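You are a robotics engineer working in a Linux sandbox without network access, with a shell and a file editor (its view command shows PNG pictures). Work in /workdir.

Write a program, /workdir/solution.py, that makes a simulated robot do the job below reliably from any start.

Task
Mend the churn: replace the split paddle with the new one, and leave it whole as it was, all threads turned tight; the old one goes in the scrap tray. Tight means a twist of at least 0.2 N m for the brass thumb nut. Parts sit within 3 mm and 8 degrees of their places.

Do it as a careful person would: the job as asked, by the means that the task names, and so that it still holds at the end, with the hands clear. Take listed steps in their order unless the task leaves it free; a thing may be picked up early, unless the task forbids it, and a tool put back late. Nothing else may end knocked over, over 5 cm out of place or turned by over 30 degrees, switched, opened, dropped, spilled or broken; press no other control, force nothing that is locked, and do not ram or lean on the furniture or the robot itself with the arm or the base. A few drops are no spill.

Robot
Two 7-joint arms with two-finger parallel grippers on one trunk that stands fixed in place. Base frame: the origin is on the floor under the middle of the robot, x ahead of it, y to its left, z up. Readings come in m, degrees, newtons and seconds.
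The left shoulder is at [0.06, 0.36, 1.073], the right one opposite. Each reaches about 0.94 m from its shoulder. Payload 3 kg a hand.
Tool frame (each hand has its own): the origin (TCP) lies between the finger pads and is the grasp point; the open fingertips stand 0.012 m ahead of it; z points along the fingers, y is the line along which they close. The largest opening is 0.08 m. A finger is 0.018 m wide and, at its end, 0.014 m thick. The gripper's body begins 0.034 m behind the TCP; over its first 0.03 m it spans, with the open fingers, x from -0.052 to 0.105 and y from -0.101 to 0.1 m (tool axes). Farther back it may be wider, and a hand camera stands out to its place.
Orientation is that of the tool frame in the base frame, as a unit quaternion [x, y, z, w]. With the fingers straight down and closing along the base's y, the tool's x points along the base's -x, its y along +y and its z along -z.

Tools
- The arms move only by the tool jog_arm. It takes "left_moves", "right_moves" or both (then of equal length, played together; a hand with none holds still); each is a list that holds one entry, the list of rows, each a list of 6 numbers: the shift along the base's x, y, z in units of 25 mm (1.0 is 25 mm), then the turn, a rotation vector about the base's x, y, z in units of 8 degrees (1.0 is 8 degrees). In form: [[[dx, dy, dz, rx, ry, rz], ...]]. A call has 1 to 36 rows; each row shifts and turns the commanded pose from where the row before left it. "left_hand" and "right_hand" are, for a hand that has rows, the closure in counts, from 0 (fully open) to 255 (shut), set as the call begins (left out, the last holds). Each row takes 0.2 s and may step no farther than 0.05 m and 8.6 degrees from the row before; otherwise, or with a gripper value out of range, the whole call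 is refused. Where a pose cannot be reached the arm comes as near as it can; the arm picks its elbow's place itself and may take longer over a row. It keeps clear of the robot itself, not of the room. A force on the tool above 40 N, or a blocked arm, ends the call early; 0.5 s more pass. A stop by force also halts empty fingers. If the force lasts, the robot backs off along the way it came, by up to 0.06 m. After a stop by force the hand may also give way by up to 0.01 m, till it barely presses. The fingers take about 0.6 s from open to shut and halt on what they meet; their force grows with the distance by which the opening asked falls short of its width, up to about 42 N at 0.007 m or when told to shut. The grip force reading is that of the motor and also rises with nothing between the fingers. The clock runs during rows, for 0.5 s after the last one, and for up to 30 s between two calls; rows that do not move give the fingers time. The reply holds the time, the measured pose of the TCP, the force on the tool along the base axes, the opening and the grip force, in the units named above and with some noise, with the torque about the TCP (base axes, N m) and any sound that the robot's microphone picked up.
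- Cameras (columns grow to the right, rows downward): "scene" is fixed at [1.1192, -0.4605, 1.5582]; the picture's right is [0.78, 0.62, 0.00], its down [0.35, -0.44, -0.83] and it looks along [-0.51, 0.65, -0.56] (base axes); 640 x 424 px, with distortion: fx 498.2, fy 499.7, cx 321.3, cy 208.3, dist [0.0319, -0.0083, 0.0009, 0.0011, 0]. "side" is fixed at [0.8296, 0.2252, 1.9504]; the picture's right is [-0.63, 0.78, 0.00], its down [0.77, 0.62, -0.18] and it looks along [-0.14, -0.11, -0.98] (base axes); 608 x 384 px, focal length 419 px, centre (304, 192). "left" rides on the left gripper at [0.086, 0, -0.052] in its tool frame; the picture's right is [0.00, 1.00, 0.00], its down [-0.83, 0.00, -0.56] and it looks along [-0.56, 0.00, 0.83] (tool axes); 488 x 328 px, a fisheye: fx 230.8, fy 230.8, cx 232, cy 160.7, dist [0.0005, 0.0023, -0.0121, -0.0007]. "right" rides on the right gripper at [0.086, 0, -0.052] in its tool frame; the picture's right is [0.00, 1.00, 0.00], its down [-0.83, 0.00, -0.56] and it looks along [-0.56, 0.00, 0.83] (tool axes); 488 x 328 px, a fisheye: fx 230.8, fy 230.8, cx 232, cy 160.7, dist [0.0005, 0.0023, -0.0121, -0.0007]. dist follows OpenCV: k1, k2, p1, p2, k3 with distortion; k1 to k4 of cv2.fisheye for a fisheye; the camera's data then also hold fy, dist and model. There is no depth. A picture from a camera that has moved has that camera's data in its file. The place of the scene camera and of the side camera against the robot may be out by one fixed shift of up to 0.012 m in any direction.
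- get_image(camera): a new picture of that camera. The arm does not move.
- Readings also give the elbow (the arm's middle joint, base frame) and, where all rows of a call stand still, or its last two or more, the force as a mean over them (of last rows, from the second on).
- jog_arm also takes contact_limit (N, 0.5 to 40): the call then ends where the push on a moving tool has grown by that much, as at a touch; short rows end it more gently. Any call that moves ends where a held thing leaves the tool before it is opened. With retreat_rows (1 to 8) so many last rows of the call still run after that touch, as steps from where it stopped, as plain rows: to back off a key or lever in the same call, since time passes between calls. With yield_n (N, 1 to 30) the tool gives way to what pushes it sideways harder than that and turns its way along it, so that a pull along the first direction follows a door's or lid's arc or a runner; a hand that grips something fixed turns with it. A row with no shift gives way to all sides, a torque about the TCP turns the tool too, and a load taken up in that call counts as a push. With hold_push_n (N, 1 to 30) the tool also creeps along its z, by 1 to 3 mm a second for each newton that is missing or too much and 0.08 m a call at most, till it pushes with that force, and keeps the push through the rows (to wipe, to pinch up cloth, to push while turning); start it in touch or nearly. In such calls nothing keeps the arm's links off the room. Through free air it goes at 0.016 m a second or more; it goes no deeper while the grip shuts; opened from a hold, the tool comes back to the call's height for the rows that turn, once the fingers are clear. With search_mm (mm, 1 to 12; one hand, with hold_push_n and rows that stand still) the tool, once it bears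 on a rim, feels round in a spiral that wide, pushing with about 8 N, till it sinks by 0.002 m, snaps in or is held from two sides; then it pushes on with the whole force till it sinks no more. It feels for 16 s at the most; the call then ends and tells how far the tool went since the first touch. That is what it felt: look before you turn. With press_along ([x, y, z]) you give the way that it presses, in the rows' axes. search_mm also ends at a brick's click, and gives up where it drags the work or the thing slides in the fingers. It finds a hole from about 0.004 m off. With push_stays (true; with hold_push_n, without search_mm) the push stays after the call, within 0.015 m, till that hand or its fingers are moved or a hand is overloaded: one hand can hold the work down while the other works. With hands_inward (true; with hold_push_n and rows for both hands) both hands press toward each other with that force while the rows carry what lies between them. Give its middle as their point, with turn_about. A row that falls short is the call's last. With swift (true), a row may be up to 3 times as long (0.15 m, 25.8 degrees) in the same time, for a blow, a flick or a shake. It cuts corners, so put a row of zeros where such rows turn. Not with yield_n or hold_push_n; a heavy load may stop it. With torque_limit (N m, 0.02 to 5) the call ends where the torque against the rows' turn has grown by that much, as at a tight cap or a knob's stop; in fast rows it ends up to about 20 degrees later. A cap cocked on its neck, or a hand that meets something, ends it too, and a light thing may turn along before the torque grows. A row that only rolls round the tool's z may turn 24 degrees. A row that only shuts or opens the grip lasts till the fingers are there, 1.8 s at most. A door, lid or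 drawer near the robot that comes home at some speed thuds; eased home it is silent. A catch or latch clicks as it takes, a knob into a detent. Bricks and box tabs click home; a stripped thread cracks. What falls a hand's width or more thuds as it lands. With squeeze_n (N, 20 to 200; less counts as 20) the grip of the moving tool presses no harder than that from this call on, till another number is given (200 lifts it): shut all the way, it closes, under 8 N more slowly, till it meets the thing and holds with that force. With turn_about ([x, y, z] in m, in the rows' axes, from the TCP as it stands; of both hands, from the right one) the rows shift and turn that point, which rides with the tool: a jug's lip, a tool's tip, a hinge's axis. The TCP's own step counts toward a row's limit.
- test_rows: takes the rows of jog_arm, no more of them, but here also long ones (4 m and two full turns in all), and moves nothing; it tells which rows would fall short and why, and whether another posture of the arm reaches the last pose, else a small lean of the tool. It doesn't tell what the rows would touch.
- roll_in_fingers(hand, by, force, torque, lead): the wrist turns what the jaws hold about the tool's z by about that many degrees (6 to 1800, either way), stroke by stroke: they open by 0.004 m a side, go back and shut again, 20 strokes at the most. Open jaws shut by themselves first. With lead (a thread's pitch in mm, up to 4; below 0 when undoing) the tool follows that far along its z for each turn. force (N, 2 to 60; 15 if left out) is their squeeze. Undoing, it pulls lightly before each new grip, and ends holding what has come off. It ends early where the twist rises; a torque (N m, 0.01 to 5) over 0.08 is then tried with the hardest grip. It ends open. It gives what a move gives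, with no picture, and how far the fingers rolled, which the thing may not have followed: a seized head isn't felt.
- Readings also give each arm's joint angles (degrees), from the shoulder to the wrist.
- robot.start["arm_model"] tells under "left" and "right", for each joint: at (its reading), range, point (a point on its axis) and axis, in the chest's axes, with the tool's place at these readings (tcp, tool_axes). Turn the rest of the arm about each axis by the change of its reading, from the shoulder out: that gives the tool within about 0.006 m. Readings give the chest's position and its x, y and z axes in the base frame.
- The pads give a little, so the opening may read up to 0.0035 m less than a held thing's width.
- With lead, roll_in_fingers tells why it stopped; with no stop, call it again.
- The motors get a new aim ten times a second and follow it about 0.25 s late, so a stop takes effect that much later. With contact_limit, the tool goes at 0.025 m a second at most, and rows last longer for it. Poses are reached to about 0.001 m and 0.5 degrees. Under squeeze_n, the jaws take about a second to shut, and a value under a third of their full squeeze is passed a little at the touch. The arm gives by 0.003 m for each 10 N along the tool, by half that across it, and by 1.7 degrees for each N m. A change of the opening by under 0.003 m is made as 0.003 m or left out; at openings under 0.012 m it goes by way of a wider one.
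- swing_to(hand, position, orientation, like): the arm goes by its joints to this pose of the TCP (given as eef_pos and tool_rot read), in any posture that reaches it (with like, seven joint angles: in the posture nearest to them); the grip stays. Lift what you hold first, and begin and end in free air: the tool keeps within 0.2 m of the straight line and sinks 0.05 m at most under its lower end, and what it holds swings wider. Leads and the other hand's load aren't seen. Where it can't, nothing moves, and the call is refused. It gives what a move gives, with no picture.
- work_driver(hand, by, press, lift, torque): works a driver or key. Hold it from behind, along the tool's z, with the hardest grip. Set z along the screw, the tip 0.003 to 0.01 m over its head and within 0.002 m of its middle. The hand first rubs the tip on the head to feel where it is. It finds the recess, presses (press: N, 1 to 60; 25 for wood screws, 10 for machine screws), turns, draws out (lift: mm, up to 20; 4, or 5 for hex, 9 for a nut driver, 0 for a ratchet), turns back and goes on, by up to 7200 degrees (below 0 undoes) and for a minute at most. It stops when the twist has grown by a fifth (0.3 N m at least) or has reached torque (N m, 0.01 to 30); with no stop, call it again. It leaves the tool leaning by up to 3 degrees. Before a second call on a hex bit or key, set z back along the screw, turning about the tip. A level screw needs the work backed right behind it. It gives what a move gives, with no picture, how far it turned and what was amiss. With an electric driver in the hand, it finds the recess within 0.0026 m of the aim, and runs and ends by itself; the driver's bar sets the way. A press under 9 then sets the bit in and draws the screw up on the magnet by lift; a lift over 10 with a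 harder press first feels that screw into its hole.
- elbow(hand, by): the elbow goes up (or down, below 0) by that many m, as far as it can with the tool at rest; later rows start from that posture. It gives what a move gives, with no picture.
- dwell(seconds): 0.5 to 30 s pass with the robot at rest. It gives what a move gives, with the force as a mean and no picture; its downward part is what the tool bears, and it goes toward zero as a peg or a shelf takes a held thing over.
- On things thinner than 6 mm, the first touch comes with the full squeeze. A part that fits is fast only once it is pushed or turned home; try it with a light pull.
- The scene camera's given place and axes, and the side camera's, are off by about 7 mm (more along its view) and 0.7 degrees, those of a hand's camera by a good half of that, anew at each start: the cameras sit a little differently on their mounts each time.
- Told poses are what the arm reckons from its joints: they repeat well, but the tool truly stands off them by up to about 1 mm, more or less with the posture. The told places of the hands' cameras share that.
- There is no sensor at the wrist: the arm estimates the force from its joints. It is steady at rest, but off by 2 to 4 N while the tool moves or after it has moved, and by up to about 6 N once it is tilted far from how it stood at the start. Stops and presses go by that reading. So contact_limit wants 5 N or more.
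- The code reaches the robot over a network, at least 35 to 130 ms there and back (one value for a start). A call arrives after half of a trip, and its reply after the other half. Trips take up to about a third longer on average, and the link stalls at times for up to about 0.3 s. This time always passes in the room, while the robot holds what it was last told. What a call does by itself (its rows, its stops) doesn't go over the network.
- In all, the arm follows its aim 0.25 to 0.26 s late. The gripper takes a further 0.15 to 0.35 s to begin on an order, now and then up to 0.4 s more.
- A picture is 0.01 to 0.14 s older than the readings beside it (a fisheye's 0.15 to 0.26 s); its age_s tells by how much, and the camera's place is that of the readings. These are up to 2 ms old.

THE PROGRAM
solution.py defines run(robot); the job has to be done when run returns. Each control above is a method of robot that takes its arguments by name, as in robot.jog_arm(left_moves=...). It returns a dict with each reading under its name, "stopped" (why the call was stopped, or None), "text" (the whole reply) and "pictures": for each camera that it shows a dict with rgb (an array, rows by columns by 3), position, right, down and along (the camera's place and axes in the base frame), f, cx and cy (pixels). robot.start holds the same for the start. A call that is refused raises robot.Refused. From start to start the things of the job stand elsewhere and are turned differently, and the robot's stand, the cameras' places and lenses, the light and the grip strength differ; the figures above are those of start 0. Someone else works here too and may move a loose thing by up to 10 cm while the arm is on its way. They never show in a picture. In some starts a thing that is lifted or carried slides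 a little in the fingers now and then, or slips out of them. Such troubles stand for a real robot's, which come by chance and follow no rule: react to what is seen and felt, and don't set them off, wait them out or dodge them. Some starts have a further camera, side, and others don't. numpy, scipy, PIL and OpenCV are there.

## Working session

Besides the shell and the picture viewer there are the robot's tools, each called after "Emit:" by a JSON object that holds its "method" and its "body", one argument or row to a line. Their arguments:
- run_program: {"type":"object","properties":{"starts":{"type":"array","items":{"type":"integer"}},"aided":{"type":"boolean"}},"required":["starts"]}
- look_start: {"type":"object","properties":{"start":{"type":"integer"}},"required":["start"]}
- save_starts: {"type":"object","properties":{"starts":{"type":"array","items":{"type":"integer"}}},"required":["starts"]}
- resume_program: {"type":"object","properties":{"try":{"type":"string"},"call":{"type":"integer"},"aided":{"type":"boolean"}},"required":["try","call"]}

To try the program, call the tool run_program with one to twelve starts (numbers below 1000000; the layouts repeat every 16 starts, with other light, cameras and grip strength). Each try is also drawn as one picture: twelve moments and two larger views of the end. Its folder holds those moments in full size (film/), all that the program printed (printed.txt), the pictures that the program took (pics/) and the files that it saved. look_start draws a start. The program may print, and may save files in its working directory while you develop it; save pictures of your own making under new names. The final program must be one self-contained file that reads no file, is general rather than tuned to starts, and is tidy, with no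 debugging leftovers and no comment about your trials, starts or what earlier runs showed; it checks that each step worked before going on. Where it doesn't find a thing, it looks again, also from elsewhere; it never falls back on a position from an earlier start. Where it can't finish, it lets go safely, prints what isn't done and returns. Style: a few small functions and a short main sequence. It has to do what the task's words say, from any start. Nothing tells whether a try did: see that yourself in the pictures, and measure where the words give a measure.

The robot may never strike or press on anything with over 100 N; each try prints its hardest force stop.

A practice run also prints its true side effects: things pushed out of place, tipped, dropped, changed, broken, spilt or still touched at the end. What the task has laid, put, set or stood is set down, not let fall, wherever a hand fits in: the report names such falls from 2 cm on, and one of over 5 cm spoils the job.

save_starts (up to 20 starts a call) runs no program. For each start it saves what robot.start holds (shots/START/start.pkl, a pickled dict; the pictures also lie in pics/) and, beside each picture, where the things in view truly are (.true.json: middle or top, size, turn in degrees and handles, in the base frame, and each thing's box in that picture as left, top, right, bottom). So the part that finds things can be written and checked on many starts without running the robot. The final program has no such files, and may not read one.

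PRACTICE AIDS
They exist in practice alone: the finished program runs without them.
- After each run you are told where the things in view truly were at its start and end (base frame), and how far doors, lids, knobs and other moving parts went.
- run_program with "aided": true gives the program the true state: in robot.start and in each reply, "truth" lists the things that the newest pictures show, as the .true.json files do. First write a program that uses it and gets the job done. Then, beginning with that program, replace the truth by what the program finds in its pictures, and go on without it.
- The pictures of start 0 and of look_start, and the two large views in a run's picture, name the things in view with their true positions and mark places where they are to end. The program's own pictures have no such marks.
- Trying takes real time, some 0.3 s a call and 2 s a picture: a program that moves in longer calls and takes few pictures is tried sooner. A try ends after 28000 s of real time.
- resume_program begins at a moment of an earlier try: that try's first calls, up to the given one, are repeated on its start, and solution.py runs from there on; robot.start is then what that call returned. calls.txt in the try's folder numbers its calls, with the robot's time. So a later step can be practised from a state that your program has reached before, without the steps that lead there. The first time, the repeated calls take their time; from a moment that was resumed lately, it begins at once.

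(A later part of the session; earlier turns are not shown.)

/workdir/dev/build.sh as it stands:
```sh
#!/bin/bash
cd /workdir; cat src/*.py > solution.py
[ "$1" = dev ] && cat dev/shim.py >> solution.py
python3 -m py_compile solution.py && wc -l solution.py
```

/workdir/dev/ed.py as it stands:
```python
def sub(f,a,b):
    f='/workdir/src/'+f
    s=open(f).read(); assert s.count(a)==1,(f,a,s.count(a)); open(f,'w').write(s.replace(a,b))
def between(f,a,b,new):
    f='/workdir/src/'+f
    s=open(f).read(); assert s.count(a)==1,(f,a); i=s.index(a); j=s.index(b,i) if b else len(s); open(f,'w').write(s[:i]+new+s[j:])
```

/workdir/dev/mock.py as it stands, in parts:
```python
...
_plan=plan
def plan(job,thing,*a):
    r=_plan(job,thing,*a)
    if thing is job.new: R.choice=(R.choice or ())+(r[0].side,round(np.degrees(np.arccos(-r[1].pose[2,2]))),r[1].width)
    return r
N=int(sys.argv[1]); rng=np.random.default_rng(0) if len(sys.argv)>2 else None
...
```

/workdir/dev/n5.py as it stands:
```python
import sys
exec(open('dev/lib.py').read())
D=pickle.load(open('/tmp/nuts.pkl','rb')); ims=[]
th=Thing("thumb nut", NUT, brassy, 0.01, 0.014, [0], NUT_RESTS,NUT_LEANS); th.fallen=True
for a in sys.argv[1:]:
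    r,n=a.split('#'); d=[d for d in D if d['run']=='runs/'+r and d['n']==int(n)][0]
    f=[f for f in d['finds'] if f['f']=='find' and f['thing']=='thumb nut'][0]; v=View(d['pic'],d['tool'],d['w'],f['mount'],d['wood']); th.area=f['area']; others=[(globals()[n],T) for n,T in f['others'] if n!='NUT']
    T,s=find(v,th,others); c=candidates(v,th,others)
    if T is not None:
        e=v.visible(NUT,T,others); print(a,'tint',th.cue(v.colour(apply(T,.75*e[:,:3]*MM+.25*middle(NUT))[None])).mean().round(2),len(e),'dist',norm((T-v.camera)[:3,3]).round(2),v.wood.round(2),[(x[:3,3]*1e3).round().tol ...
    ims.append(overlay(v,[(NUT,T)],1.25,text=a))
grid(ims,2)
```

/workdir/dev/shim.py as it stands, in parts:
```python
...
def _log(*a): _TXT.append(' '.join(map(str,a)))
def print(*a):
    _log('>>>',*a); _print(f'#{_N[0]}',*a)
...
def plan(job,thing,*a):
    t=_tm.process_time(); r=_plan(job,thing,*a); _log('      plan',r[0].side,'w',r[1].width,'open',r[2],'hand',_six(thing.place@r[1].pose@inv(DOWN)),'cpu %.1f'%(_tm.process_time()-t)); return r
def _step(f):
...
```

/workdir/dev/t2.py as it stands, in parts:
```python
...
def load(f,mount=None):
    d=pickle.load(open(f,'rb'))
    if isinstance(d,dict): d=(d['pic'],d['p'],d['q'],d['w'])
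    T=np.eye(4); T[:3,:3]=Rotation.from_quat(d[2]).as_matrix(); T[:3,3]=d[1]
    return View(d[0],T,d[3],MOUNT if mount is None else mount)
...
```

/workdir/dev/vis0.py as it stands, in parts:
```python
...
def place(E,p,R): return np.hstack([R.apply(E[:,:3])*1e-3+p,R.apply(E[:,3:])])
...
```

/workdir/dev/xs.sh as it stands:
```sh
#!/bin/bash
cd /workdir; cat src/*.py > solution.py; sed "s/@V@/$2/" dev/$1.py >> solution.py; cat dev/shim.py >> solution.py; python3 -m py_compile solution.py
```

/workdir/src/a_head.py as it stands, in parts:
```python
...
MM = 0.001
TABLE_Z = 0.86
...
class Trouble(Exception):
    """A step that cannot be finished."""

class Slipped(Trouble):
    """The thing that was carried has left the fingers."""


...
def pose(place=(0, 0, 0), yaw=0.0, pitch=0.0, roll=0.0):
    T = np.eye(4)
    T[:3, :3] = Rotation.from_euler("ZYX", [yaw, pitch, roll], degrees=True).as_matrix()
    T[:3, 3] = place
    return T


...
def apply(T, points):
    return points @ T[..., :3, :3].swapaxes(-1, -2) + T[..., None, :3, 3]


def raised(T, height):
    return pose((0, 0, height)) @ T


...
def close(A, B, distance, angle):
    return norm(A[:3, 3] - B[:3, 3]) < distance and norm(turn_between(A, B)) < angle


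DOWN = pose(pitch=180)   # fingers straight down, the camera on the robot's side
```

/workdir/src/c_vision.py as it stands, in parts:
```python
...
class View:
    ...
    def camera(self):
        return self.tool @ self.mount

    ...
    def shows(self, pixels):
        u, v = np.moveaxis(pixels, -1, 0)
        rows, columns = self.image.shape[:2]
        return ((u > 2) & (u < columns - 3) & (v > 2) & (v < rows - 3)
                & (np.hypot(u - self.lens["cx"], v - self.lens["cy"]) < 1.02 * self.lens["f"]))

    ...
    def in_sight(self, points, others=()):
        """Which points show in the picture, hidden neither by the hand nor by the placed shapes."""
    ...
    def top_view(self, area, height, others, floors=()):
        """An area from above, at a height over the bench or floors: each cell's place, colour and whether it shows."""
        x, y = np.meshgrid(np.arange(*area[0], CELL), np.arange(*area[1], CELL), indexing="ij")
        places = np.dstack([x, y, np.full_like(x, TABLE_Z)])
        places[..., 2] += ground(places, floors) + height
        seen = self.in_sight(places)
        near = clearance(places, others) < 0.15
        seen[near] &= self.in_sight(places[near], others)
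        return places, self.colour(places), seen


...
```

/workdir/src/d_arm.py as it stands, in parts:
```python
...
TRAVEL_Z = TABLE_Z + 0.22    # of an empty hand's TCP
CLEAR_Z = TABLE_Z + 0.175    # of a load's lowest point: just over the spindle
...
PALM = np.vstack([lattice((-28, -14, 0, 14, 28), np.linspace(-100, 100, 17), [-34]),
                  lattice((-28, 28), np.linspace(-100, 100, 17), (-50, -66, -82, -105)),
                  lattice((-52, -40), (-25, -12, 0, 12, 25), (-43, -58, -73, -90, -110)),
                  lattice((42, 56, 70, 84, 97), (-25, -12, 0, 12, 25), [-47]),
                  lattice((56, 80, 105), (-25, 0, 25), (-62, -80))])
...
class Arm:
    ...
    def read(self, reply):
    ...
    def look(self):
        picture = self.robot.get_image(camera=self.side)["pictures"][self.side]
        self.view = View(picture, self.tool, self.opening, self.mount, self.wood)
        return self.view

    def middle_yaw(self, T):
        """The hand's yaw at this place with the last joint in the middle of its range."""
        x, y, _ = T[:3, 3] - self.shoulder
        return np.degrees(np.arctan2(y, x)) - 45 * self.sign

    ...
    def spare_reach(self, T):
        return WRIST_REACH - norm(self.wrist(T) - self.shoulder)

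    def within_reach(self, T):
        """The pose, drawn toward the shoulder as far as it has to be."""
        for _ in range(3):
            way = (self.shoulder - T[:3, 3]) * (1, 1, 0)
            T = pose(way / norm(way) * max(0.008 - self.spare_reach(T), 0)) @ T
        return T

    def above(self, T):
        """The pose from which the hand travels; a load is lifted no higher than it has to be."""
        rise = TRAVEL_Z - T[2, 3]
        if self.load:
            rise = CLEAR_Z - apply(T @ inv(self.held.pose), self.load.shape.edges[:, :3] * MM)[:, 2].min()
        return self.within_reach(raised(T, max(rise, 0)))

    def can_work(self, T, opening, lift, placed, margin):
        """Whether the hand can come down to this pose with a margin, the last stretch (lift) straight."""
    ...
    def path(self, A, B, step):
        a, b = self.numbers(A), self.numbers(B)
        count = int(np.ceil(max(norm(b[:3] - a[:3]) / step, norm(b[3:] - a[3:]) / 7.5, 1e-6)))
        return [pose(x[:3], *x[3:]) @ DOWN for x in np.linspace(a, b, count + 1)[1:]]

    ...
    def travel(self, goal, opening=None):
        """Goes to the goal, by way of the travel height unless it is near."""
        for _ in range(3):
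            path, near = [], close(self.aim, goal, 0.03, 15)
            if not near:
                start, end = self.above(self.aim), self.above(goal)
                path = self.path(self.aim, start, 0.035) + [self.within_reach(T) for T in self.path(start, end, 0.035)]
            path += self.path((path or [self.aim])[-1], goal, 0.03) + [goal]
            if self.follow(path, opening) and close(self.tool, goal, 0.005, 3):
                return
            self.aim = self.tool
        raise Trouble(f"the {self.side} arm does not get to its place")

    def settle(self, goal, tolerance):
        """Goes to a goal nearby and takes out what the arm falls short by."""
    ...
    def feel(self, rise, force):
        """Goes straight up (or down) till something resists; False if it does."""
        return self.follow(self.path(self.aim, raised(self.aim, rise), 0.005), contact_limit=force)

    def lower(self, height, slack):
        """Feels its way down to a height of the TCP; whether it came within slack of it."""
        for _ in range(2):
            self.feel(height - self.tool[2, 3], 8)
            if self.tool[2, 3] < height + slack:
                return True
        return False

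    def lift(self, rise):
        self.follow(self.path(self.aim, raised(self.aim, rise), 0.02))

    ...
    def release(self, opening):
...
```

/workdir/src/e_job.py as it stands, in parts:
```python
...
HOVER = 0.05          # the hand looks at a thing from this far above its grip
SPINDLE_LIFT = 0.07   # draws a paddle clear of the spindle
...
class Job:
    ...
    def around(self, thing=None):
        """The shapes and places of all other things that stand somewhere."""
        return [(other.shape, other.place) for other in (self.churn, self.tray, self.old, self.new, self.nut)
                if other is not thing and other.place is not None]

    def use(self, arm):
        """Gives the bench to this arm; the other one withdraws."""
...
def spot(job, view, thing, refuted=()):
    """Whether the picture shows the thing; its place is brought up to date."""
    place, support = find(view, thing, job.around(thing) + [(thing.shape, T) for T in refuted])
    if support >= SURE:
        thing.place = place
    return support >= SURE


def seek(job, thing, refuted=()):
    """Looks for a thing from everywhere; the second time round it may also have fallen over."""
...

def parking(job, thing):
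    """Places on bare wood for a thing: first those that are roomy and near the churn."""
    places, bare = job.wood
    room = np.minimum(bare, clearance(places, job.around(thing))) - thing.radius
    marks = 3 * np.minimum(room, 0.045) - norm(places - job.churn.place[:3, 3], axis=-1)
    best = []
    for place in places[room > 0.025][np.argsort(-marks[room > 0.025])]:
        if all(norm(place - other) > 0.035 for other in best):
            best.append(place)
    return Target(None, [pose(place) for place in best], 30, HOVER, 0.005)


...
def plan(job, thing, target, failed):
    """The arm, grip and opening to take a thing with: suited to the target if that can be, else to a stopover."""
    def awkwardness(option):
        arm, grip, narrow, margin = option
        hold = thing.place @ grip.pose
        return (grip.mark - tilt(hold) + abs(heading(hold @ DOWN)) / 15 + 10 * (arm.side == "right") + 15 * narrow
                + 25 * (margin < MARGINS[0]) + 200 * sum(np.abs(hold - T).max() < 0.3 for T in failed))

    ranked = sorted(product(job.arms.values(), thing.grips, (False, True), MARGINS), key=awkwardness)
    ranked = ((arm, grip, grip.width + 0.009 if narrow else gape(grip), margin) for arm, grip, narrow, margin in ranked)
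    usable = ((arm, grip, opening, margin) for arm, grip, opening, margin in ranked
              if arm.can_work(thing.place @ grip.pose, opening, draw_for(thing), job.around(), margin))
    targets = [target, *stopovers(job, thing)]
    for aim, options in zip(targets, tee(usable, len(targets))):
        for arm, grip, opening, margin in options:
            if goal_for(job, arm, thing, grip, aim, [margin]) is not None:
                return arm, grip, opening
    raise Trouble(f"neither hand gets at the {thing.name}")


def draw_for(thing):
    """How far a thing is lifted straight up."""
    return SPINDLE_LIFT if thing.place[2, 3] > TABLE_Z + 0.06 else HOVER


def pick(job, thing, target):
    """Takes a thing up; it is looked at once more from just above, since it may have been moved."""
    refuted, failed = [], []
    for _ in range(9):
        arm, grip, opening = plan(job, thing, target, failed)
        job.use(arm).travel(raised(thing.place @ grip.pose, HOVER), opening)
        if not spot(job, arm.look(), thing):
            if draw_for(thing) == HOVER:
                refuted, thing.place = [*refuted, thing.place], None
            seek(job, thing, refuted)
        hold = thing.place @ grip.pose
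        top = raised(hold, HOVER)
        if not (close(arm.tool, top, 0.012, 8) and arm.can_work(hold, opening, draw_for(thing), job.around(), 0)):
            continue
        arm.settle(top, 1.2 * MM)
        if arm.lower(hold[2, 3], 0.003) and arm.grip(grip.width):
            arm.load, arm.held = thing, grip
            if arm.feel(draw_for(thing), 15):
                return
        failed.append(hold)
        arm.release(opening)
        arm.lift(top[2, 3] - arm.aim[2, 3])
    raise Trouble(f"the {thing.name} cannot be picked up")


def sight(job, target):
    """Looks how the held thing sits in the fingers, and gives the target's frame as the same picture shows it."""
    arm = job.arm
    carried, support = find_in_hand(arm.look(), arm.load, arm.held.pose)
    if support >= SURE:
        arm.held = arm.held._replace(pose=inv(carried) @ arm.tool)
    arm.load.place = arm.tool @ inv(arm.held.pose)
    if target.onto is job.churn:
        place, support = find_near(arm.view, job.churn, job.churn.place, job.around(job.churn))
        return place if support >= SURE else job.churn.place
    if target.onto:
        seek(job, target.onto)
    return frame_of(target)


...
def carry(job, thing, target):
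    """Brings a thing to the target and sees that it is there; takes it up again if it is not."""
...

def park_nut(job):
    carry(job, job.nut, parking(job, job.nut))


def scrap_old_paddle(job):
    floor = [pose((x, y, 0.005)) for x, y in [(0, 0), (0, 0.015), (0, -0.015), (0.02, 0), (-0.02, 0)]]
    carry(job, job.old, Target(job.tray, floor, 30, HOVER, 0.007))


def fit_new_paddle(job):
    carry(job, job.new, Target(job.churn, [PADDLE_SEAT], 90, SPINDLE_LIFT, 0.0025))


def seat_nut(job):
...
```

```bash
cd /workdir && python3 dev/n5.py 021_start4#64 021_start5#89 021_start6#60 021_start9#60
```

```text
021_start4#64 tint 0.1 142 dist 0.4 [5.52 5.36 5.12] [[796.0, -141.0, 882.0], [816.0, -163.0, 874.0], [812.0, -161.0, 882.0], [816.0, -155.0, 874.0]]
021_start5#89 tint 0.12 31 dist 0.42 [5.19 5.06 4.78] [[623.0, -395.0, 869.0], [635.0, -391.0, 869.0], [626.0, -411.0, 869.0], [624.0, -398.0, 860.0]]
021_start6#60 tint 0.1 144 dist 0.41 [5.47 5.3  5.06] [[685.0, 603.0, 874.0], [664.0, 597.0, 874.0], [660.0, 589.0, 874.0], [689.0, 595.0, 874.0]]
021_start9#60 tint 0.22 140 dist 0.25 [5.43 5.32 5.14] [[667.0, -38.0, 864.0], [664.0, -35.0, 869.0], [663.0, -45.0, 869.0], [678.0, -37.0, 869.0]]
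```

View /workdir/view/a.png

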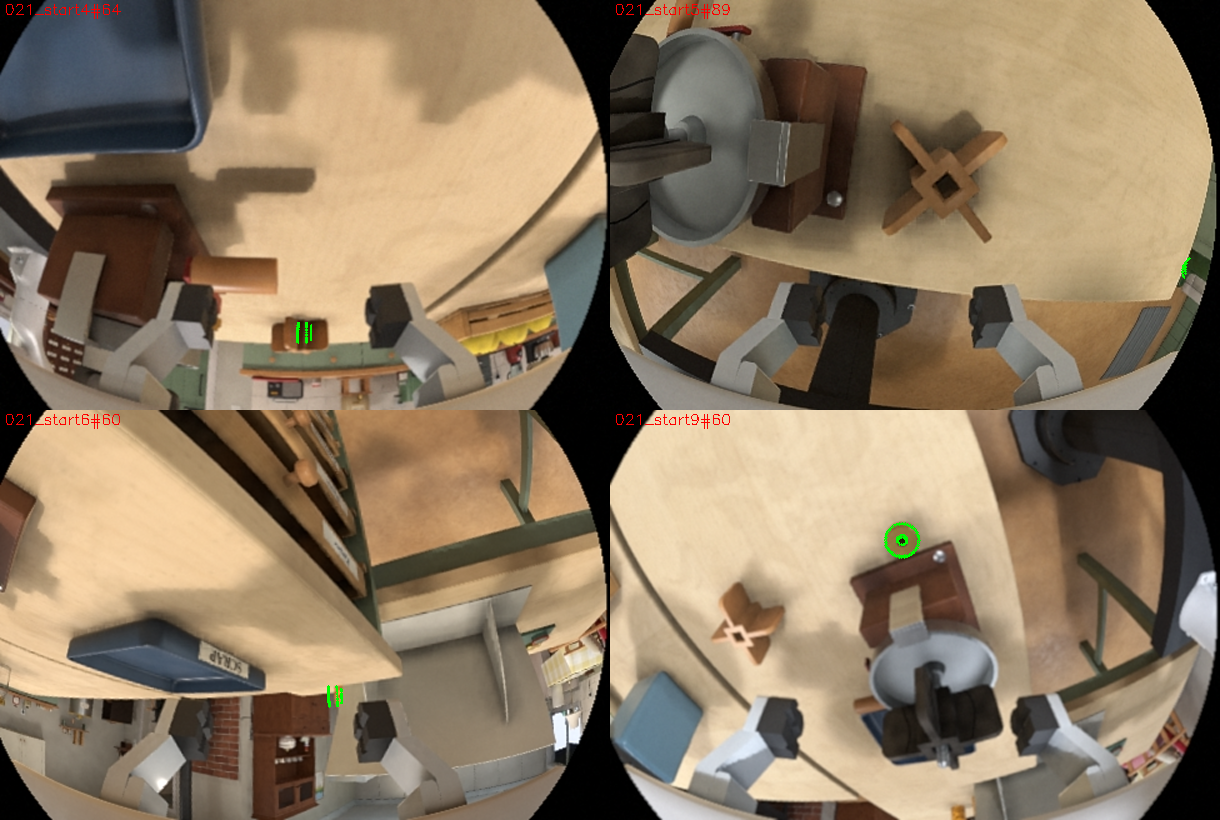

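```bash
cd /workdir && grep -h "DROP\|Stopped\|recovered" runs/021_start*/printed.txt | cut -c1-200; grep -n "slipped" runs/019_start*/printed.txt | cut -c1-200
```

```text
#61 DROP thumb nut from [-20. 161. 174.] -> (array([-20., 161.,   8.]), 0)
#79   recovered in 45 s
#87 DROP thumb nut from [-19. 160. 142.] -> (array([-18., 157.,   8.]), 0)
#104   recovered in 50 s
#112 DROP thumb nut from [ -4.  32. 215.] -> (array([-1771.,   561.,  -847.]), 90)
#126 Stopped: neither hand gets at the thumb nut. Not done: nut drops
#60 DROP thumb nut from [ -41. -200.  100.] -> (array([ -42., -200.,    9.]), 0)
#75   recovered in 36 s
#83 DROP thumb nut from [-14. -67. 174.] -> (array([ 1000., -1512.,  -846.]), 90)
#85 Stopped: neither hand gets at the thumb nut. Not done: nut drops
#56 DROP thumb nut from [ -0.  58. 176.] -> None
#89 Stopped: neither hand gets at the thumb nut. Not done: nut drops
#60 DROP thumb nut from [ -4. -32. 177.] -> (array([-53., -89.,  13.]), 90)
#68 Stopped: neither hand gets at the thumb nut. Not done: nut drops
#56 DROP thumb nut from [ -1.  -0. 176.] -> (array([-477., -556., -847.]), 90)
#75 Stopped: neither hand gets at the thumb nut. Not done: nut drops
#58 DROP thumb nut from [  1. -90. 176.] -> (array([  -0., -151.,    8.]), 0)
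#64 Stopped: neither hand gets at the thumb nut. Not done: nut drops
#60 DROP thumb nut from [ -2. -33. 177.] -> None
#64 Stopped: neither hand gets at the thumb nut. Not done: nut drops
#59 DROP thumb nut from [-24. 160. 175.] -> (array([-25., 160.,   8.]), 0)
#77   recovered in 44 s
#85 DROP thumb nut from [-23. 160. 175.] -> (array([ 411., 1734., -845.]), 76)
#89 Stopped: neither hand gets at the thumb nut. Not done: nut drops
#54 DROP thumb nut from [ -0.   0. 176.] -> (array([-482.,   -2., -852.]), 180)
#67 Stopped: neither hand gets at the thumb nut. Not done: nut drops
#61 DROP thumb nut from [-10. -67. 176.] -> (array([-1556., -2175.,  -846.]), 90)
#69 Stopped: neither hand gets at the thumb nut. Not done: nut drops
#59 DROP thumb nut from [ -42. -142.  150.] -> (array([ -43., -142.,    8.]), 0)
#76   recovered in 35 s
#83 DROP thumb nut from [ -41. -142.   49.] -> (array([ -41., -142.,    8.]), 0)
#101   recovered in 42 s
#109 DROP thumb nut from [-26. -85. 194.] -> (array([ -43., -141.,    8.]), 0)
#133 Stopped: neither hand gets at the thumb nut. Not done: nut drops
#58 DROP thumb nut from [ -4. -30. 176.] -> (array([-11., -94.,   9.]), 0)
#78 Stopped: neither hand gets at the thumb nut. Not done: nut drops
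runs/019_start14/printed.txt:1:#56 the thumb nut slipped out of the fingers; looking for it
runs/019_start20/printed.txt:1:#58 the thumb nut slipped out of the fingers; looking for it
runs/019_start24/printed.txt:1:#59 the thumb nut slipped out of the fingers; looking for it
runs/019_start26/printed.txt:1:#57 the thumb nut slipped out of the fingers; looking for it
runs/019_start30/printed.txt:1:#56 the thumb nut slipped out of the fingers; looking for it
runs/019_start38/printed.txt:1:#60 the thumb nut slipped out of the fingers; looking for it
```

```bash
cd /workdir && python3 - <<'E'
exec(open('dev/ed.py').read())
sub('c_vision.py','''        seen = self.in_sight(places)
        near =''','''        sight = self.camera[:3, 3] - places
        seen = self.in_sight(places) & (sight[..., 2] > 0.38 * norm(sight, axis=-1))
        near =''')
sub('c_vision.py','''"""An area from above, at a height over the bench or floors: each cell's place, colour and whether it shows."""''','''"""An area at a height over the bench or floors: each cell's place and colour, and whether it shows well."""''')
sub('a_head.py','''class Slipped(Trouble):''','''class OutOfReach(Trouble):
    """A thing lies where neither hand gets at it."""


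class Slipped(Trouble):''')
sub('d_arm.py','''            rise = CLEAR_Z - apply(T @ inv(self.held.pose), self.load.shape.edges[:, :3] * MM)[:, 2].min()
''','''            points = np.vstack([PALM, apply(inv(self.held.pose), self.load.shape.edges[:, :3] * MM)])
            rise = CLEAR_Z - apply(T, points)[:, 2].min()
''')
sub('d_arm.py','''[self.within_reach(T) for T in self.path(start, end, 0.035)]''','''[self.above(T) for T in self.path(start, end, 0.035)]''')
sub('e_job.py','''                return arm, grip, opening
    raise Trouble(f"neither hand gets at the {thing.name}")
''','''                return arm, grip, opening
    return None
''')
sub('e_job.py','''suited to the target if that can be, else to a stopover."""''','''suited to the target, else to a stopover, else None."""''')
between('e_job.py','def pick(job','def sight(job','''def pick(job, thing, target):
    """Takes a thing up; it is looked at once more from just above, since it may have been moved."""
    refuted, failed, inspected = [], [], pose()
    for _ in range(12):
        choice = plan(job, thing, target, failed)
        if choice is None:
            if close(thing.place, inspected, 0.03, 360):
                raise OutOfReach(f"neither hand gets at the {thing.name}")
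            inspected = thing.place
            confirm(job, thing, overviews(job, thing), refuted)
            continue
        arm, grip, opening = choice
        job.use(arm).travel(raised(thing.place @ grip.pose, HOVER), opening)
        confirm(job, thing, [arm.look()], refuted)
        hold = thing.place @ grip.pose
        top = raised(hold, HOVER)
        if not (close(arm.tool, top, 0.012, 8) and arm.can_work(hold, opening, draw_for(thing), job.around(), 0)):
            continue
        arm.settle(top, 1.2 * MM)
        if arm.lower(hold[2, 3], 0.003) and arm.grip(grip.width):
            arm.load, arm.held = thing, grip
            if arm.feel(draw_for(thing), 15):
                return
        failed.append(hold)
        arm.release(opening)
        arm.lift(top[2, 3] - arm.aim[2, 3])
    raise Trouble(f"the {thing.name} cannot be picked up")


''')
sub('e_job.py','''def parking(job, thing):''','''def overviews(job, thing):
    """Pictures from over a thing, from three sides."""
    top = pose((*thing.place[:2, 3], TRAVEL_Z))
    arm = job.use(max(job.arms.values(), key=lambda arm: arm.spare_reach(top @ DOWN)))
    for turn in (0, 110, -110):
        arm.travel(arm.within_reach(top @ pose(yaw=arm.middle_yaw(top) + turn) @ DOWN), 0.08)
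        yield arm.look()


def confirm(job, thing, views, refuted):
    """Sees that one of the pictures shows the thing; else it is sought anew, but not where it only seemed to be."""
    if not any(spot(job, view, thing, refuted) for view in views):
        if not on_churn(thing):
            refuted.append(thing.place)
            thing.place = None
        seek(job, thing, refuted)


def on_churn(thing):
    return thing.place[2, 3] > TABLE_Z + 0.06


def parking(job, thing):''')
sub('e_job.py','''    return SPINDLE_LIFT if thing.place[2, 3] > TABLE_Z + 0.06 else HOVER''','''    return SPINDLE_LIFT if on_churn(thing) else HOVER''')
sub('e_job.py','''def park_nut(job):
    carry(job, job.nut, parking(job, job.nut))
''','''def park_nut(job):
    """Puts the nut by. One that has fallen where no hand fits waits there till the paddles are out of the way."""
    try:
        carry(job, job.nut, parking(job, job.nut))
    except OutOfReach as why:
        print(f"For now {why}.")
''')
sub('e_job.py','''def fit_new_paddle(job):
''','''def fit_new_paddle(job):
    if on_churn(job.nut):
        carry(job, job.nut, parking(job, job.nut))
''')
s=open('dev/shim.py').read()
s=s.replace("r=_plan(job,thing,*a); _log('      plan',r[0].side","r=_plan(job,thing,*a)\n    if r is None: _log('      plan NONE cpu %.1f'%(_tm.process_time()-t)); return r\n    _log('      plan',r[0].side")
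open('dev/shim.py','w').write(s)
E
python3 dev/mock.py 16 | grep -v "^The"
```

```text
0 churn [0.73 0.05] rel [ 0.04  -0.152] ('right', 7, 0.0368) t 288 calls 126 pics 14 room 0.012 cpu 2.2 []
1 churn [0.73 0.15] rel [ 0.025 -0.125] ('left', 7, 0.0368) t 271 calls 124 pics 14 room 0.011 cpu 2.1 []
2 churn [0.68 0.05] rel [ 0.053 -0.166] ('right', 0, 0.0368) t 286 calls 126 pics 14 room 0.010 cpu 2.1 []
3 churn [0.68 0.15] rel [ 0.133 -0.099] ('left', 7, 0.0368) t 280 calls 125 pics 14 room 0.012 cpu 2.1 []
4 churn [0.68 0.05] rel [ 0.122 -0.23 ] ('right', 0, 0.0368) t 282 calls 126 pics 14 room 0.012 cpu 2.2 []
5 churn [0.68 0.05] rel [-0.01  -0.131] ('right', 0, 0.0368) t 286 calls 126 pics 14 room 0.012 cpu 2.2 []
6 churn [0.68 0.15] rel [ 0.067 -0.277] ('left', 21, 0.0368) t 274 calls 124 pics 14 room 0.012 cpu 2.1 []
7 churn [0.68 0.1 ] rel [ 0.082 -0.195] ('left', 14, 0.0368) t 276 calls 124 pics 14 room 0.012 cpu 2.1 []
8 churn [0.63 0.2 ] rel [ 0.145 -0.065] ('left', 0, 0.0368) t 280 calls 125 pics 14 room 0.012 cpu 2.2 []
9 churn [0.68 0.05] rel [ 0.171 -0.08 ] ('right', 21, 0.0368) t 282 calls 126 pics 14 room 0.012 cpu 2.1 []
10 churn [0.68 0.1 ] rel [ 0.031 -0.248] ('right', 7, 0.0368) t 282 calls 126 pics 14 room 0.010 cpu 2.1 []
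11 churn [0.68 0.1 ] rel [ 0.141 -0.194] ('right', 7, 0.0368) t 281 calls 126 pics 14 room 0.012 cpu 2.1 []
12 churn [0.63 0.2 ] rel [ 0.02  -0.113] ('right', 21, 0.0368) t 287 calls 126 pics 14 room 0.012 cpu 2.3 []
13 churn [0.68 0.05] rel [ 0.075 -0.136] ('right', 0, 0.0368) t 284 calls 126 pics 14 room 0.012 cpu 2.3 []
14 churn [0.68 0.05] rel [-0.023 -0.268] ('right', 0, 0.0368) t 282 calls 126 pics 14 room 0.012 cpu 2.2 []
15 churn [0.68 0.05] rel [ 0.055 -0.297] ('right', 0, 0.0368) t 281 calls 126 pics 14 room 0.012 cpu 2.2 []
```

```bash
cd /workdir && dev/build.sh dev
```

```text
1275 solution.py
```

Emit:
{"method": "run_program", "body": {
  "starts": [14,20,21,24,26,30,38,42,43,44,45,46],
  "aided": true
}}

```text
start 14: the program ran to its end; ended at 321 s after 181 calls; force stops 0; side effects: none; picture: runs/022_start14/film.png
truly, at the start (base frame, m): new paddle middle [0.657, -0.218, 0.882], turned -62.0 degrees; brass thumb nut middle [0.68, 0.05, 1.017], turned -90.0 degrees; split paddle middle [0.68, 0.05, 0.986], turned -90.0 degrees; scrap tray top [0.794, 0.23, 0.864], turned -85.0 degrees
truly, at the end (base frame, m): new paddle middle [0.68, 0.05, 0.986], turned -90.0 degrees; brass thumb nut middle [0.68, 0.05, 1.017], turned -22.0 degrees; split paddle middle [0.796, 0.232, 0.886], turned -85.0 degrees; scrap tray top [0.794, 0.23, 0.864], turned -85.0 degrees
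truly, parts that move: ripening tomato tray slides from 0 (shut) to 270 (open) mm: 0 at the start, 0 to 0 on the way, 0 at the end; keeper tray slides from 0 (shut) to 270 (open) mm: 0.1 at the start, 0.1 to 0.1 on the way, 0.1 at the end; pippin tray slides from 0 (shut) to 270 (open) mm: 0 at the start, 0 to 0 on the way, 0 at the end; pearmain tray slides from 0 (shut) to 270 (open) mm: 0 at the start, 0 to 0 on the way, 0 at the end; produce scale pan slides from -1 (shut) to 14 (open) mm: 0 at the start, 0 to 0 on the way, 0 at the end; winter lemon tray slides from 0 (shut) to 270 (open) mm: 0 at the start, 0 to 0 on the way, 0 at the end; early quince tray slides from 0 (shut) to 270 (open) mm: 0 at the start, 0 to 0 on the way, 0 at the end
#178 The thumb nut is home and stands a twist of 0.35 N m.
#178 The churn is mended.
robot time 321.2

start 20: the program ran to its end; ended at 307 s after 176 calls; force stops 0; side effects: none; picture: runs/022_start20/film.png
truly, at the start (base frame, m): new paddle middle [0.802, -0.18, 0.882], turned 114.0 degrees; brass thumb nut middle [0.68, 0.05, 1.017], turned -90.0 degrees; split paddle middle [0.68, 0.05, 0.986], turned -90.0 degrees; scrap tray top [0.697, 0.249, 0.864], turned -93.0 degrees; scrap tray middle [0.697, 0.249, 0.871], turned -93.0 degrees
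truly, at the end (base frame, m): new paddle middle [0.68, 0.05, 0.986], turned 90.0 degrees; brass thumb nut middle [0.68, 0.05, 1.017], turned 75.0 degrees; split paddle middle [0.696, 0.251, 0.886], turned -93.0 degrees; scrap tray top [0.697, 0.249, 0.864], turned -93.0 degrees
truly, parts that move: ripening tomato tray slides from 0 (shut) to 270 (open) mm: 0 at the start, 0 to 0 on the way, 0 at the end; keeper tray slides from 0 (shut) to 270 (open) mm: 0.1 at the start, 0.1 to 0.1 on the way, 0.1 at the end; winter lemon tray slides from 0 (shut) to 270 (open) mm: 0 at the start, 0 to 0 on the way, 0 at the end; early quince tray slides from 0 (shut) to 270 (open) mm: 0 at the start, 0 to 0 on the way, 0 at the end; pippin tray slides from 0 (shut) to 270 (open) mm: 0 at the start, 0 to 0 on the way, 0 at the end; pearmain tray slides from 0 (shut) to 270 (open) mm: 0 at the start, 0 to 0 on the way, 0 at the end; produce scale pan slides from -1 (shut) to 14 (open) mm: 0 at the start, 0 to 0 on the way, 0 at the end
#173 The thumb nut is home and stands a twist of 0.31 N m.
#173 The churn is mended.
robot time 306.7

start 21: the program ran to its end; ended at 301 s after 177 calls; force stops 0; side effects: none; picture: runs/022_start21/film.png
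truly, at the start (base frame, m): new paddle middle [0.67, -0.081, 0.882], turned 50.0 degrees; brass thumb nut middle [0.68, 0.05, 1.017], turned -90.0 degrees; split paddle middle [0.68, 0.05, 0.986], turned -90.0 degrees; scrap tray top [0.761, 0.342, 0.864], turned -101.0 degrees; scrap tray middle [0.761, 0.342, 0.871], turned -101.0 degrees
truly, at the end (base frame, m): new paddle middle [0.68, 0.05, 0.986], turned 90.0 degrees; brass thumb nut middle [0.68, 0.05, 1.017], turned -63.0 degrees; split paddle middle [0.762, 0.343, 0.886], turned -101.0 degrees; scrap tray top [0.761, 0.342, 0.864], turned -101.0 degrees
truly, parts that move: ripening tomato tray slides from 0 (shut) to 270 (open) mm: 0 at the start, 0 to 0 on the way, 0 at the end; keeper tray slides from 0 (shut) to 270 (open) mm: 0.1 at the start, 0.1 to 0.1 on the way, 0.1 at the end; pippin tray slides from 0 (shut) to 270 (open) mm: 0 at the start, 0 to 0 on the way, 0 at the end; pearmain tray slides from 0 (shut) to 270 (open) mm: 0 at the start, 0 to 0 on the way, 0 at the end; winter lemon tray slides from 0 (shut) to 270 (open) mm: 0 at the start, 0 to 0 on the way, 0 at the end
#174 The thumb nut is home and stands a twist of 0.39 N m.
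#174 The churn is mended.
robot time 301.5

start 24: the program ran to its end; ended at 225 s after 101 calls; force stops 0; side effects: none; picture: runs/022_start24/film.png
truly, at the start (base frame, m): new paddle middle [0.775, 0.135, 0.882], turned -154.0 degrees; brass thumb nut middle [0.63, 0.2, 1.017], turned -90.0 degrees; split paddle middle [0.63, 0.2, 0.986], turned -90.0 degrees; scrap tray top [0.65, 0.384, 0.864], turned -80.0 degrees
truly, at the end (base frame, m): new paddle middle [0.775, 0.135, 0.882], turned -154.0 degrees; brass thumb nut middle [0.607, 0.04, 0.869], turned 66.0 degrees; split paddle middle [0.63, 0.2, 0.986], turned -90.0 degrees; scrap tray top [0.65, 0.384, 0.864], turned -80.0 degrees; scrap tray middle [0.65, 0.384, 0.871], turned -80.0 degrees
truly, parts that move: keeper tray slides from 0 (shut) to 270 (open) mm: 0.1 at the start, 0.1 to 0.1 on the way, 0.1 at the end; ripening tomato tray slides from 0 (shut) to 270 (open) mm: 0 at the start, 0 to 0 on the way, 0 at the end; winter lemon tray slides from 0 (shut) to 270 (open) mm: 0 at the start, 0 to 0 on the way, 0 at the end; early quince tray slides from 0 (shut) to 270 (open) mm: 0 at the start, 0 to 0 on the way, 0 at the end; pippin tray slides from 0 (shut) to 270 (open) mm: 0 at the start, 0 to 0 on the way, 0 at the end; produce scale pan slides from -1 (shut) to 14 (open) mm: 0 at the start, 0 to 0 on the way, 0 at the end
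#70 the split paddle slipped out of the fingers; looking for it
#98 Stopped: the split paddle cannot be picked up. Not done: scrap old paddle, fit new paddle, seat nut, tighten nut
robot time 225.1

start 26: the program ran to its end; ended at 300 s after 171 calls; force stops 0; side effects: none; picture: runs/022_start26/film.png
truly, at the start (base frame, m): new paddle middle [0.711, -0.148, 0.882], turned -116.0 degrees; brass thumb nut middle [0.68, 0.1, 1.017], turned -90.0 degrees; split paddle middle [0.68, 0.1, 0.986], turned -90.0 degrees; scrap tray top [0.822, 0.3, 0.864], turned -72.0 degrees
truly, at the end (base frame, m): new paddle middle [0.68, 0.1, 0.986], turned -90.0 degrees; brass thumb nut middle [0.68, 0.1, 1.017], turned -48.0 degrees; split paddle middle [0.821, 0.298, 0.886], turned -102.0 degrees; scrap tray top [0.822, 0.3, 0.864], turned -72.0 degrees
truly, parts that move: ripening tomato tray slides from 0 (shut) to 270 (open) mm: 0 at the start, 0 to 0 on the way, 0 at the end; keeper tray slides from 0 (shut) to 270 (open) mm: 0.1 at the start, 0.1 to 0.1 on the way, 0.1 at the end; pippin tray slides from 0 (shut) to 270 (open) mm: 0 at the start, 0 to 0 on the way, 0 at the end; pearmain tray slides from 0 (shut) to 270 (open) mm: 0 at the start, 0 to 0 on the way, 0 at the end; produce scale pan slides from -1 (shut) to 14 (open) mm: 0 at the start, 0 to 0 on the way, 0 at the end; winter lemon tray slides from 0 (shut) to 270 (open) mm: 0 at the start, 0 to 0 on the way, 0 at the end; early quince tray slides from 0 (shut) to 270 (open) mm: 0 at the start, 0 to 0 on the way, 0 at the end
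#168 The thumb nut is home and stands a twist of 0.34 N m.
#168 The churn is mended.
robot time 300.0

start 30: the program ran to its end; ended at 164 s after 84 calls; force stops 0; side effects: none; picture: runs/022_start30/film.png
truly, at the start (base frame, m): new paddle middle [0.657, -0.218, 0.882], turned -62.0 degrees; brass thumb nut middle [0.68, 0.05, 1.017], turned -90.0 degrees; split paddle middle [0.68, 0.05, 0.986], turned -90.0 degrees; scrap tray top [0.794, 0.23, 0.864], turned -85.0 degrees
truly, at the end (base frame, m): new paddle middle [0.657, -0.218, 0.882], turned -62.0 degrees; brass thumb nut middle [0.659, -0.112, 0.869], turned 88.0 degrees; split paddle middle [0.928, 0.167, 0.893], turned 6.0 degrees; scrap tray top [0.794, 0.23, 0.864], turned -85.0 degrees
truly, parts that move: ripening tomato tray slides from 0 (shut) to 270 (open) mm: 0 at the start, 0 to 0 on the way, 0 at the end; keeper tray slides from 0 (shut) to 270 (open) mm: 0.1 at the start, 0.1 to 0.1 on the way, 0.1 at the end; winter lemon tray slides from 0 (shut) to 270 (open) mm: 0 at the start, 0 to 0 on the way, 0 at the end; early quince tray slides from 0 (shut) to 270 (open) mm: 0 at the start, 0 to 0 on the way, 0 at the end; pippin tray slides from 0 (shut) to 270 (open) mm: 0 at the start, 0 to 0 on the way, 0 at the end; produce scale pan slides from -1 (shut) to 14 (open) mm: 0 at the start, 0 to 0 on the way, 0 at the end; pearmain tray slides from 0 (shut) to 270 (open) mm: 0 at the start, 0 to 0 on the way, 0 at the end
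#69 the split paddle slipped out of the fingers; looking for it
#81 Stopped: neither hand gets at the split paddle. Not done: scrap old paddle, fit new paddle, seat nut, tighten nut
robot time 164.1

start 38: the program ran to its end; ended at 262 s after 142 calls; force stops 0; side effects: none; picture: runs/022_start38/film.png
truly, at the start (base frame, m): new paddle middle [0.747, -0.127, 0.882], turned -144.0 degrees; brass thumb nut middle [0.68, 0.15, 1.017], turned -90.0 degrees; split paddle middle [0.68, 0.15, 0.986], turned -90.0 degrees; scrap tray top [0.753, 0.389, 0.864], turned -99.0 degrees
truly, at the end (base frame, m): new paddle middle [0.68, 0.15, 0.986], turned -180.0 degrees; brass thumb nut middle [0.68, 0.15, 1.024], turned 74.0 degrees; split paddle middle [0.754, 0.391, 0.886], turned -98.0 degrees; scrap tray top [0.756, 0.39, 0.864], turned -98.0 degrees
truly, parts that move: ripening tomato tray slides from 0 (shut) to 270 (open) mm: 0 at the start, 0 to 0 on the way, 0 at the end; keeper tray slides from 0 (shut) to 270 (open) mm: 0.1 at the start, 0.1 to 0.1 on the way, 0.1 at the end; pippin tray slides from 0 (shut) to 270 (open) mm: 0 at the start, 0 to 0 on the way, 0 at the end; pearmain tray slides from 0 (shut) to 270 (open) mm: 0 at the start, 0 to 0 on the way, 0 at the end; winter lemon tray slides from 0 (shut) to 270 (open) mm: 0 at the start, 0 to 0 on the way, 0 at the end; early quince tray slides from 0 (shut) to 270 (open) mm: 0 at the start, 0 to 0 on the way, 0 at the end
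#100 the thumb nut slipped out of the fingers; looking for it
solution.py:875: UserWarning: Gimbal lock detected. Setting third angle to zero since it is not possible to uniquely determine all angles.
  for goal in sorted([T @ stance for T in turned(place, target.step)],
solution.py:1250: UserWarning: Gimbal lock detected. Setting third angle to zero since it is not possible to uniquely determine all angles.
  try: return g(*a)
#139 Stopped: row 1 steps farther than a row can; nothing moved. Not done: tighten nut
robot time 262.4

start 42: the program ran to its end; ended at 343 s after 187 calls; force stops 1, the hardest at 40 N; side effects: none; picture: runs/022_start42/film.png
truly, at the start (base frame, m): new paddle middle [0.711, -0.148, 0.882], turned -116.0 degrees; brass thumb nut middle [0.68, 0.1, 1.017], turned -90.0 degrees; split paddle middle [0.68, 0.1, 0.986], turned -90.0 degrees; scrap tray top [0.822, 0.3, 0.864], turned -72.0 degrees
truly, at the end (base frame, m): new paddle middle [0.68, 0.1, 0.986], turned -90.0 degrees; brass thumb nut middle [0.68, 0.1, 1.017], turned 8.0 degrees; split paddle middle [0.824, 0.301, 0.886], turned -102.0 degrees; scrap tray top [0.822, 0.3, 0.864], turned -72.0 degrees
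truly, parts that move: ripening tomato tray slides from 0 (shut) to 270 (open) mm: 0 at the start, 0 to 0 on the way, 0 at the end; keeper tray slides from 0 (shut) to 270 (open) mm: 0.1 at the start, 0.1 to 0.1 on the way, 0.1 at the end; pippin tray slides from 0 (shut) to 270 (open) mm: 0 at the start, 0 to 0 on the way, 0 at the end; pearmain tray slides from 0 (shut) to 270 (open) mm: 0 at the start, 0 to 0 on the way, 0 at the end; produce scale pan slides from -1 (shut) to 14 (open) mm: 0 at the start, 0 to 0 on the way, 0 at the end; winter lemon tray slides from 0 (shut) to 270 (open) mm: 0 at the start, 0 to 0 on the way, 0 at the end; early quince tray slides from 0 (shut) to 270 (open) mm: 0 at the start, 0 to 0 on the way, 0 at the end
#184 The thumb nut is home and stands a twist of 0.48 N m.
#184 The churn is mended.
robot time 342.6

start 43: the program ran to its end; ended at 169 s after 88 calls; force stops 0; side effects: dasher nut on the floor; picture: runs/022_start43/film.png
truly, at the start (base frame, m): new paddle middle [0.821, -0.094, 0.882], turned 18.0 degrees; brass thumb nut middle [0.68, 0.1, 1.017], turned -90.0 degrees; split paddle middle [0.68, 0.1, 0.986], turned -90.0 degrees; scrap tray top [0.726, 0.371, 0.864], turned -96.0 degrees; scrap tray middle [0.726, 0.371, 0.871], turned -96.0 degrees
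truly, at the end (base frame, m): new paddle middle [0.821, -0.094, 0.882], turned 18.0 degrees; brass thumb nut middle [0.805, -2.07, 0.014], turned 142.0 degrees; split paddle middle [0.68, 0.1, 0.986], turned -90.0 degrees; scrap tray top [0.726, 0.371, 0.864], turned -96.0 degrees
truly, parts that move: keeper tray slides from 0 (shut) to 270 (open) mm: 0.1 at the start, 0.1 to 0.1 on the way, 0.1 at the end; ripening tomato tray slides from 0 (shut) to 270 (open) mm: 0 at the start, 0 to 0 on the way, 0 at the end
#56 the thumb nut slipped out of the fingers; looking for it
#85 Stopped: the thumb nut is nowhere to be seen. Not done: park nut, scrap old paddle, fit new paddle, seat nut, tighten nut
robot time 169.1

start 44: the program ran to its end; ended at 293 s after 174 calls; force stops 0; side effects: none; picture: runs/022_start44/film.png
truly, at the start (base frame, m): new paddle middle [0.65, 0.087, 0.882], turned 140.0 degrees; brass thumb nut middle [0.63, 0.2, 1.017], turned -90.0 degrees; split paddle middle [0.63, 0.2, 0.986], turned -90.0 degrees; scrap tray top [0.743, 0.461, 0.864], turned -67.0 degrees
truly, at the end (base frame, m): new paddle middle [0.63, 0.2, 0.986], turned 90.0 degrees; brass thumb nut middle [0.63, 0.2, 1.017], turned 67.0 degrees; split paddle middle [0.744, 0.461, 0.886], turned -97.0 degrees; scrap tray top [0.743, 0.461, 0.864], turned -67.0 degrees
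truly, parts that move: ripening tomato tray slides from 0 (shut) to 270 (open) mm: 0 at the start, 0 to 0 on the way, 0 at the end; keeper tray slides from 0 (shut) to 270 (open) mm: 0.1 at the start, 0.1 to 0.1 on the way, 0.1 at the end; pippin tray slides from 0 (shut) to 270 (open) mm: 0 at the start, 0 to 0 on the way, 0 at the end; pearmain tray slides from 0 (shut) to 270 (open) mm: 0 at the start, 0 to 0 on the way, 0 at the end
#171 The thumb nut is home and stands a twist of 0.33 N m.
#171 The churn is mended.
robot time 293.4

start 45: the program ran to its end; ended at 296 s after 177 calls; force stops 0; side effects: none; picture: runs/022_start45/film.png
truly, at the start (base frame, m): new paddle middle [0.755, -0.086, 0.882], turned 110.0 degrees; brass thumb nut middle [0.68, 0.05, 1.017], turned -90.0 degrees; split paddle middle [0.68, 0.05, 0.986], turned -90.0 degrees; scrap tray top [0.7, 0.244, 0.864], turned -74.0 degrees
truly, at the end (base frame, m): new paddle middle [0.68, 0.05, 0.986], turned 90.0 degrees; brass thumb nut middle [0.68, 0.05, 1.017], turned 85.0 degrees; split paddle middle [0.702, 0.246, 0.886], turned -104.0 degrees; scrap tray top [0.7, 0.244, 0.864], turned -74.0 degrees
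truly, parts that move: ripening tomato tray slides from 0 (shut) to 270 (open) mm: 0 at the start, 0 to 0 on the way, 0 at the end; keeper tray slides from 0 (shut) to 270 (open) mm: 0.1 at the start, 0.1 to 0.1 on the way, 0.1 at the end; winter lemon tray slides from 0 (shut) to 270 (open) mm: 0 at the start, 0 to 0 on the way, 0 at the end; early quince tray slides from 0 (shut) to 270 (open) mm: 0 at the start, 0 to 0 on the way, 0 at the end; pippin tray slides from 0 (shut) to 270 (open) mm: 0 at the start, 0 to 0 on the way, 0 at the end; pearmain tray slides from 0 (shut) to 270 (open) mm: 0 at the start, 0 to 0 on the way, 0 at the end; produce scale pan slides from -1 (shut) to 14 (open) mm: 0 at the start, 0 to 0 on the way, 0 at the end
#174 The thumb nut is home and stands a twist of 0.29 N m.
#174 The churn is mended.
robot time 296.1

start 46: the program ran to its end; ended at 290 s after 166 calls; force stops 0; side effects: none; picture: runs/022_start46/film.png
truly, at the start (base frame, m): new paddle middle [0.657, -0.218, 0.882], turned -62.0 degrees; brass thumb nut middle [0.68, 0.05, 1.017], turned -90.0 degrees; split paddle middle [0.68, 0.05, 0.986], turned -90.0 degrees; scrap tray top [0.794, 0.23, 0.864], turned -85.0 degrees
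truly, at the end (base frame, m): new paddle middle [0.68, 0.05, 0.986], turned -90.0 degrees; brass thumb nut middle [0.68, 0.05, 1.017], turned -6.0 degrees; split paddle middle [0.796, 0.232, 0.886], turned -85.0 degrees; scrap tray top [0.794, 0.23, 0.864], turned -85.0 degrees
truly, parts that move: ripening tomato tray slides from 0 (shut) to 270 (open) mm: 0 at the start, 0 to 0 on the way, 0 at the end; keeper tray slides from 0 (shut) to 270 (open) mm: 0.1 at the start, 0.1 to 0.1 on the way, 0.1 at the end; pippin tray slides from 0 (shut) to 270 (open) mm: 0 at the start, 0 to 0 on the way, 0 at the end; pearmain tray slides from 0 (shut) to 270 (open) mm: 0 at the start, 0 to 0 on the way, 0 at the end; produce scale pan slides from -1 (shut) to 14 (open) mm: 0 at the start, 0 to 0 on the way, 0 at the end; winter lemon tray slides from 0 (shut) to 270 (open) mm: 0 at the start, 0 to 0 on the way, 0 at the end; early quince tray slides from 0 (shut) to 270 (open) mm: 0 at the start, 0 to 0 on the way, 0 at the end
#163 The thumb nut is home and stands a twist of 0.43 N m.
#163 The churn is mended.
robot time 289.6
```

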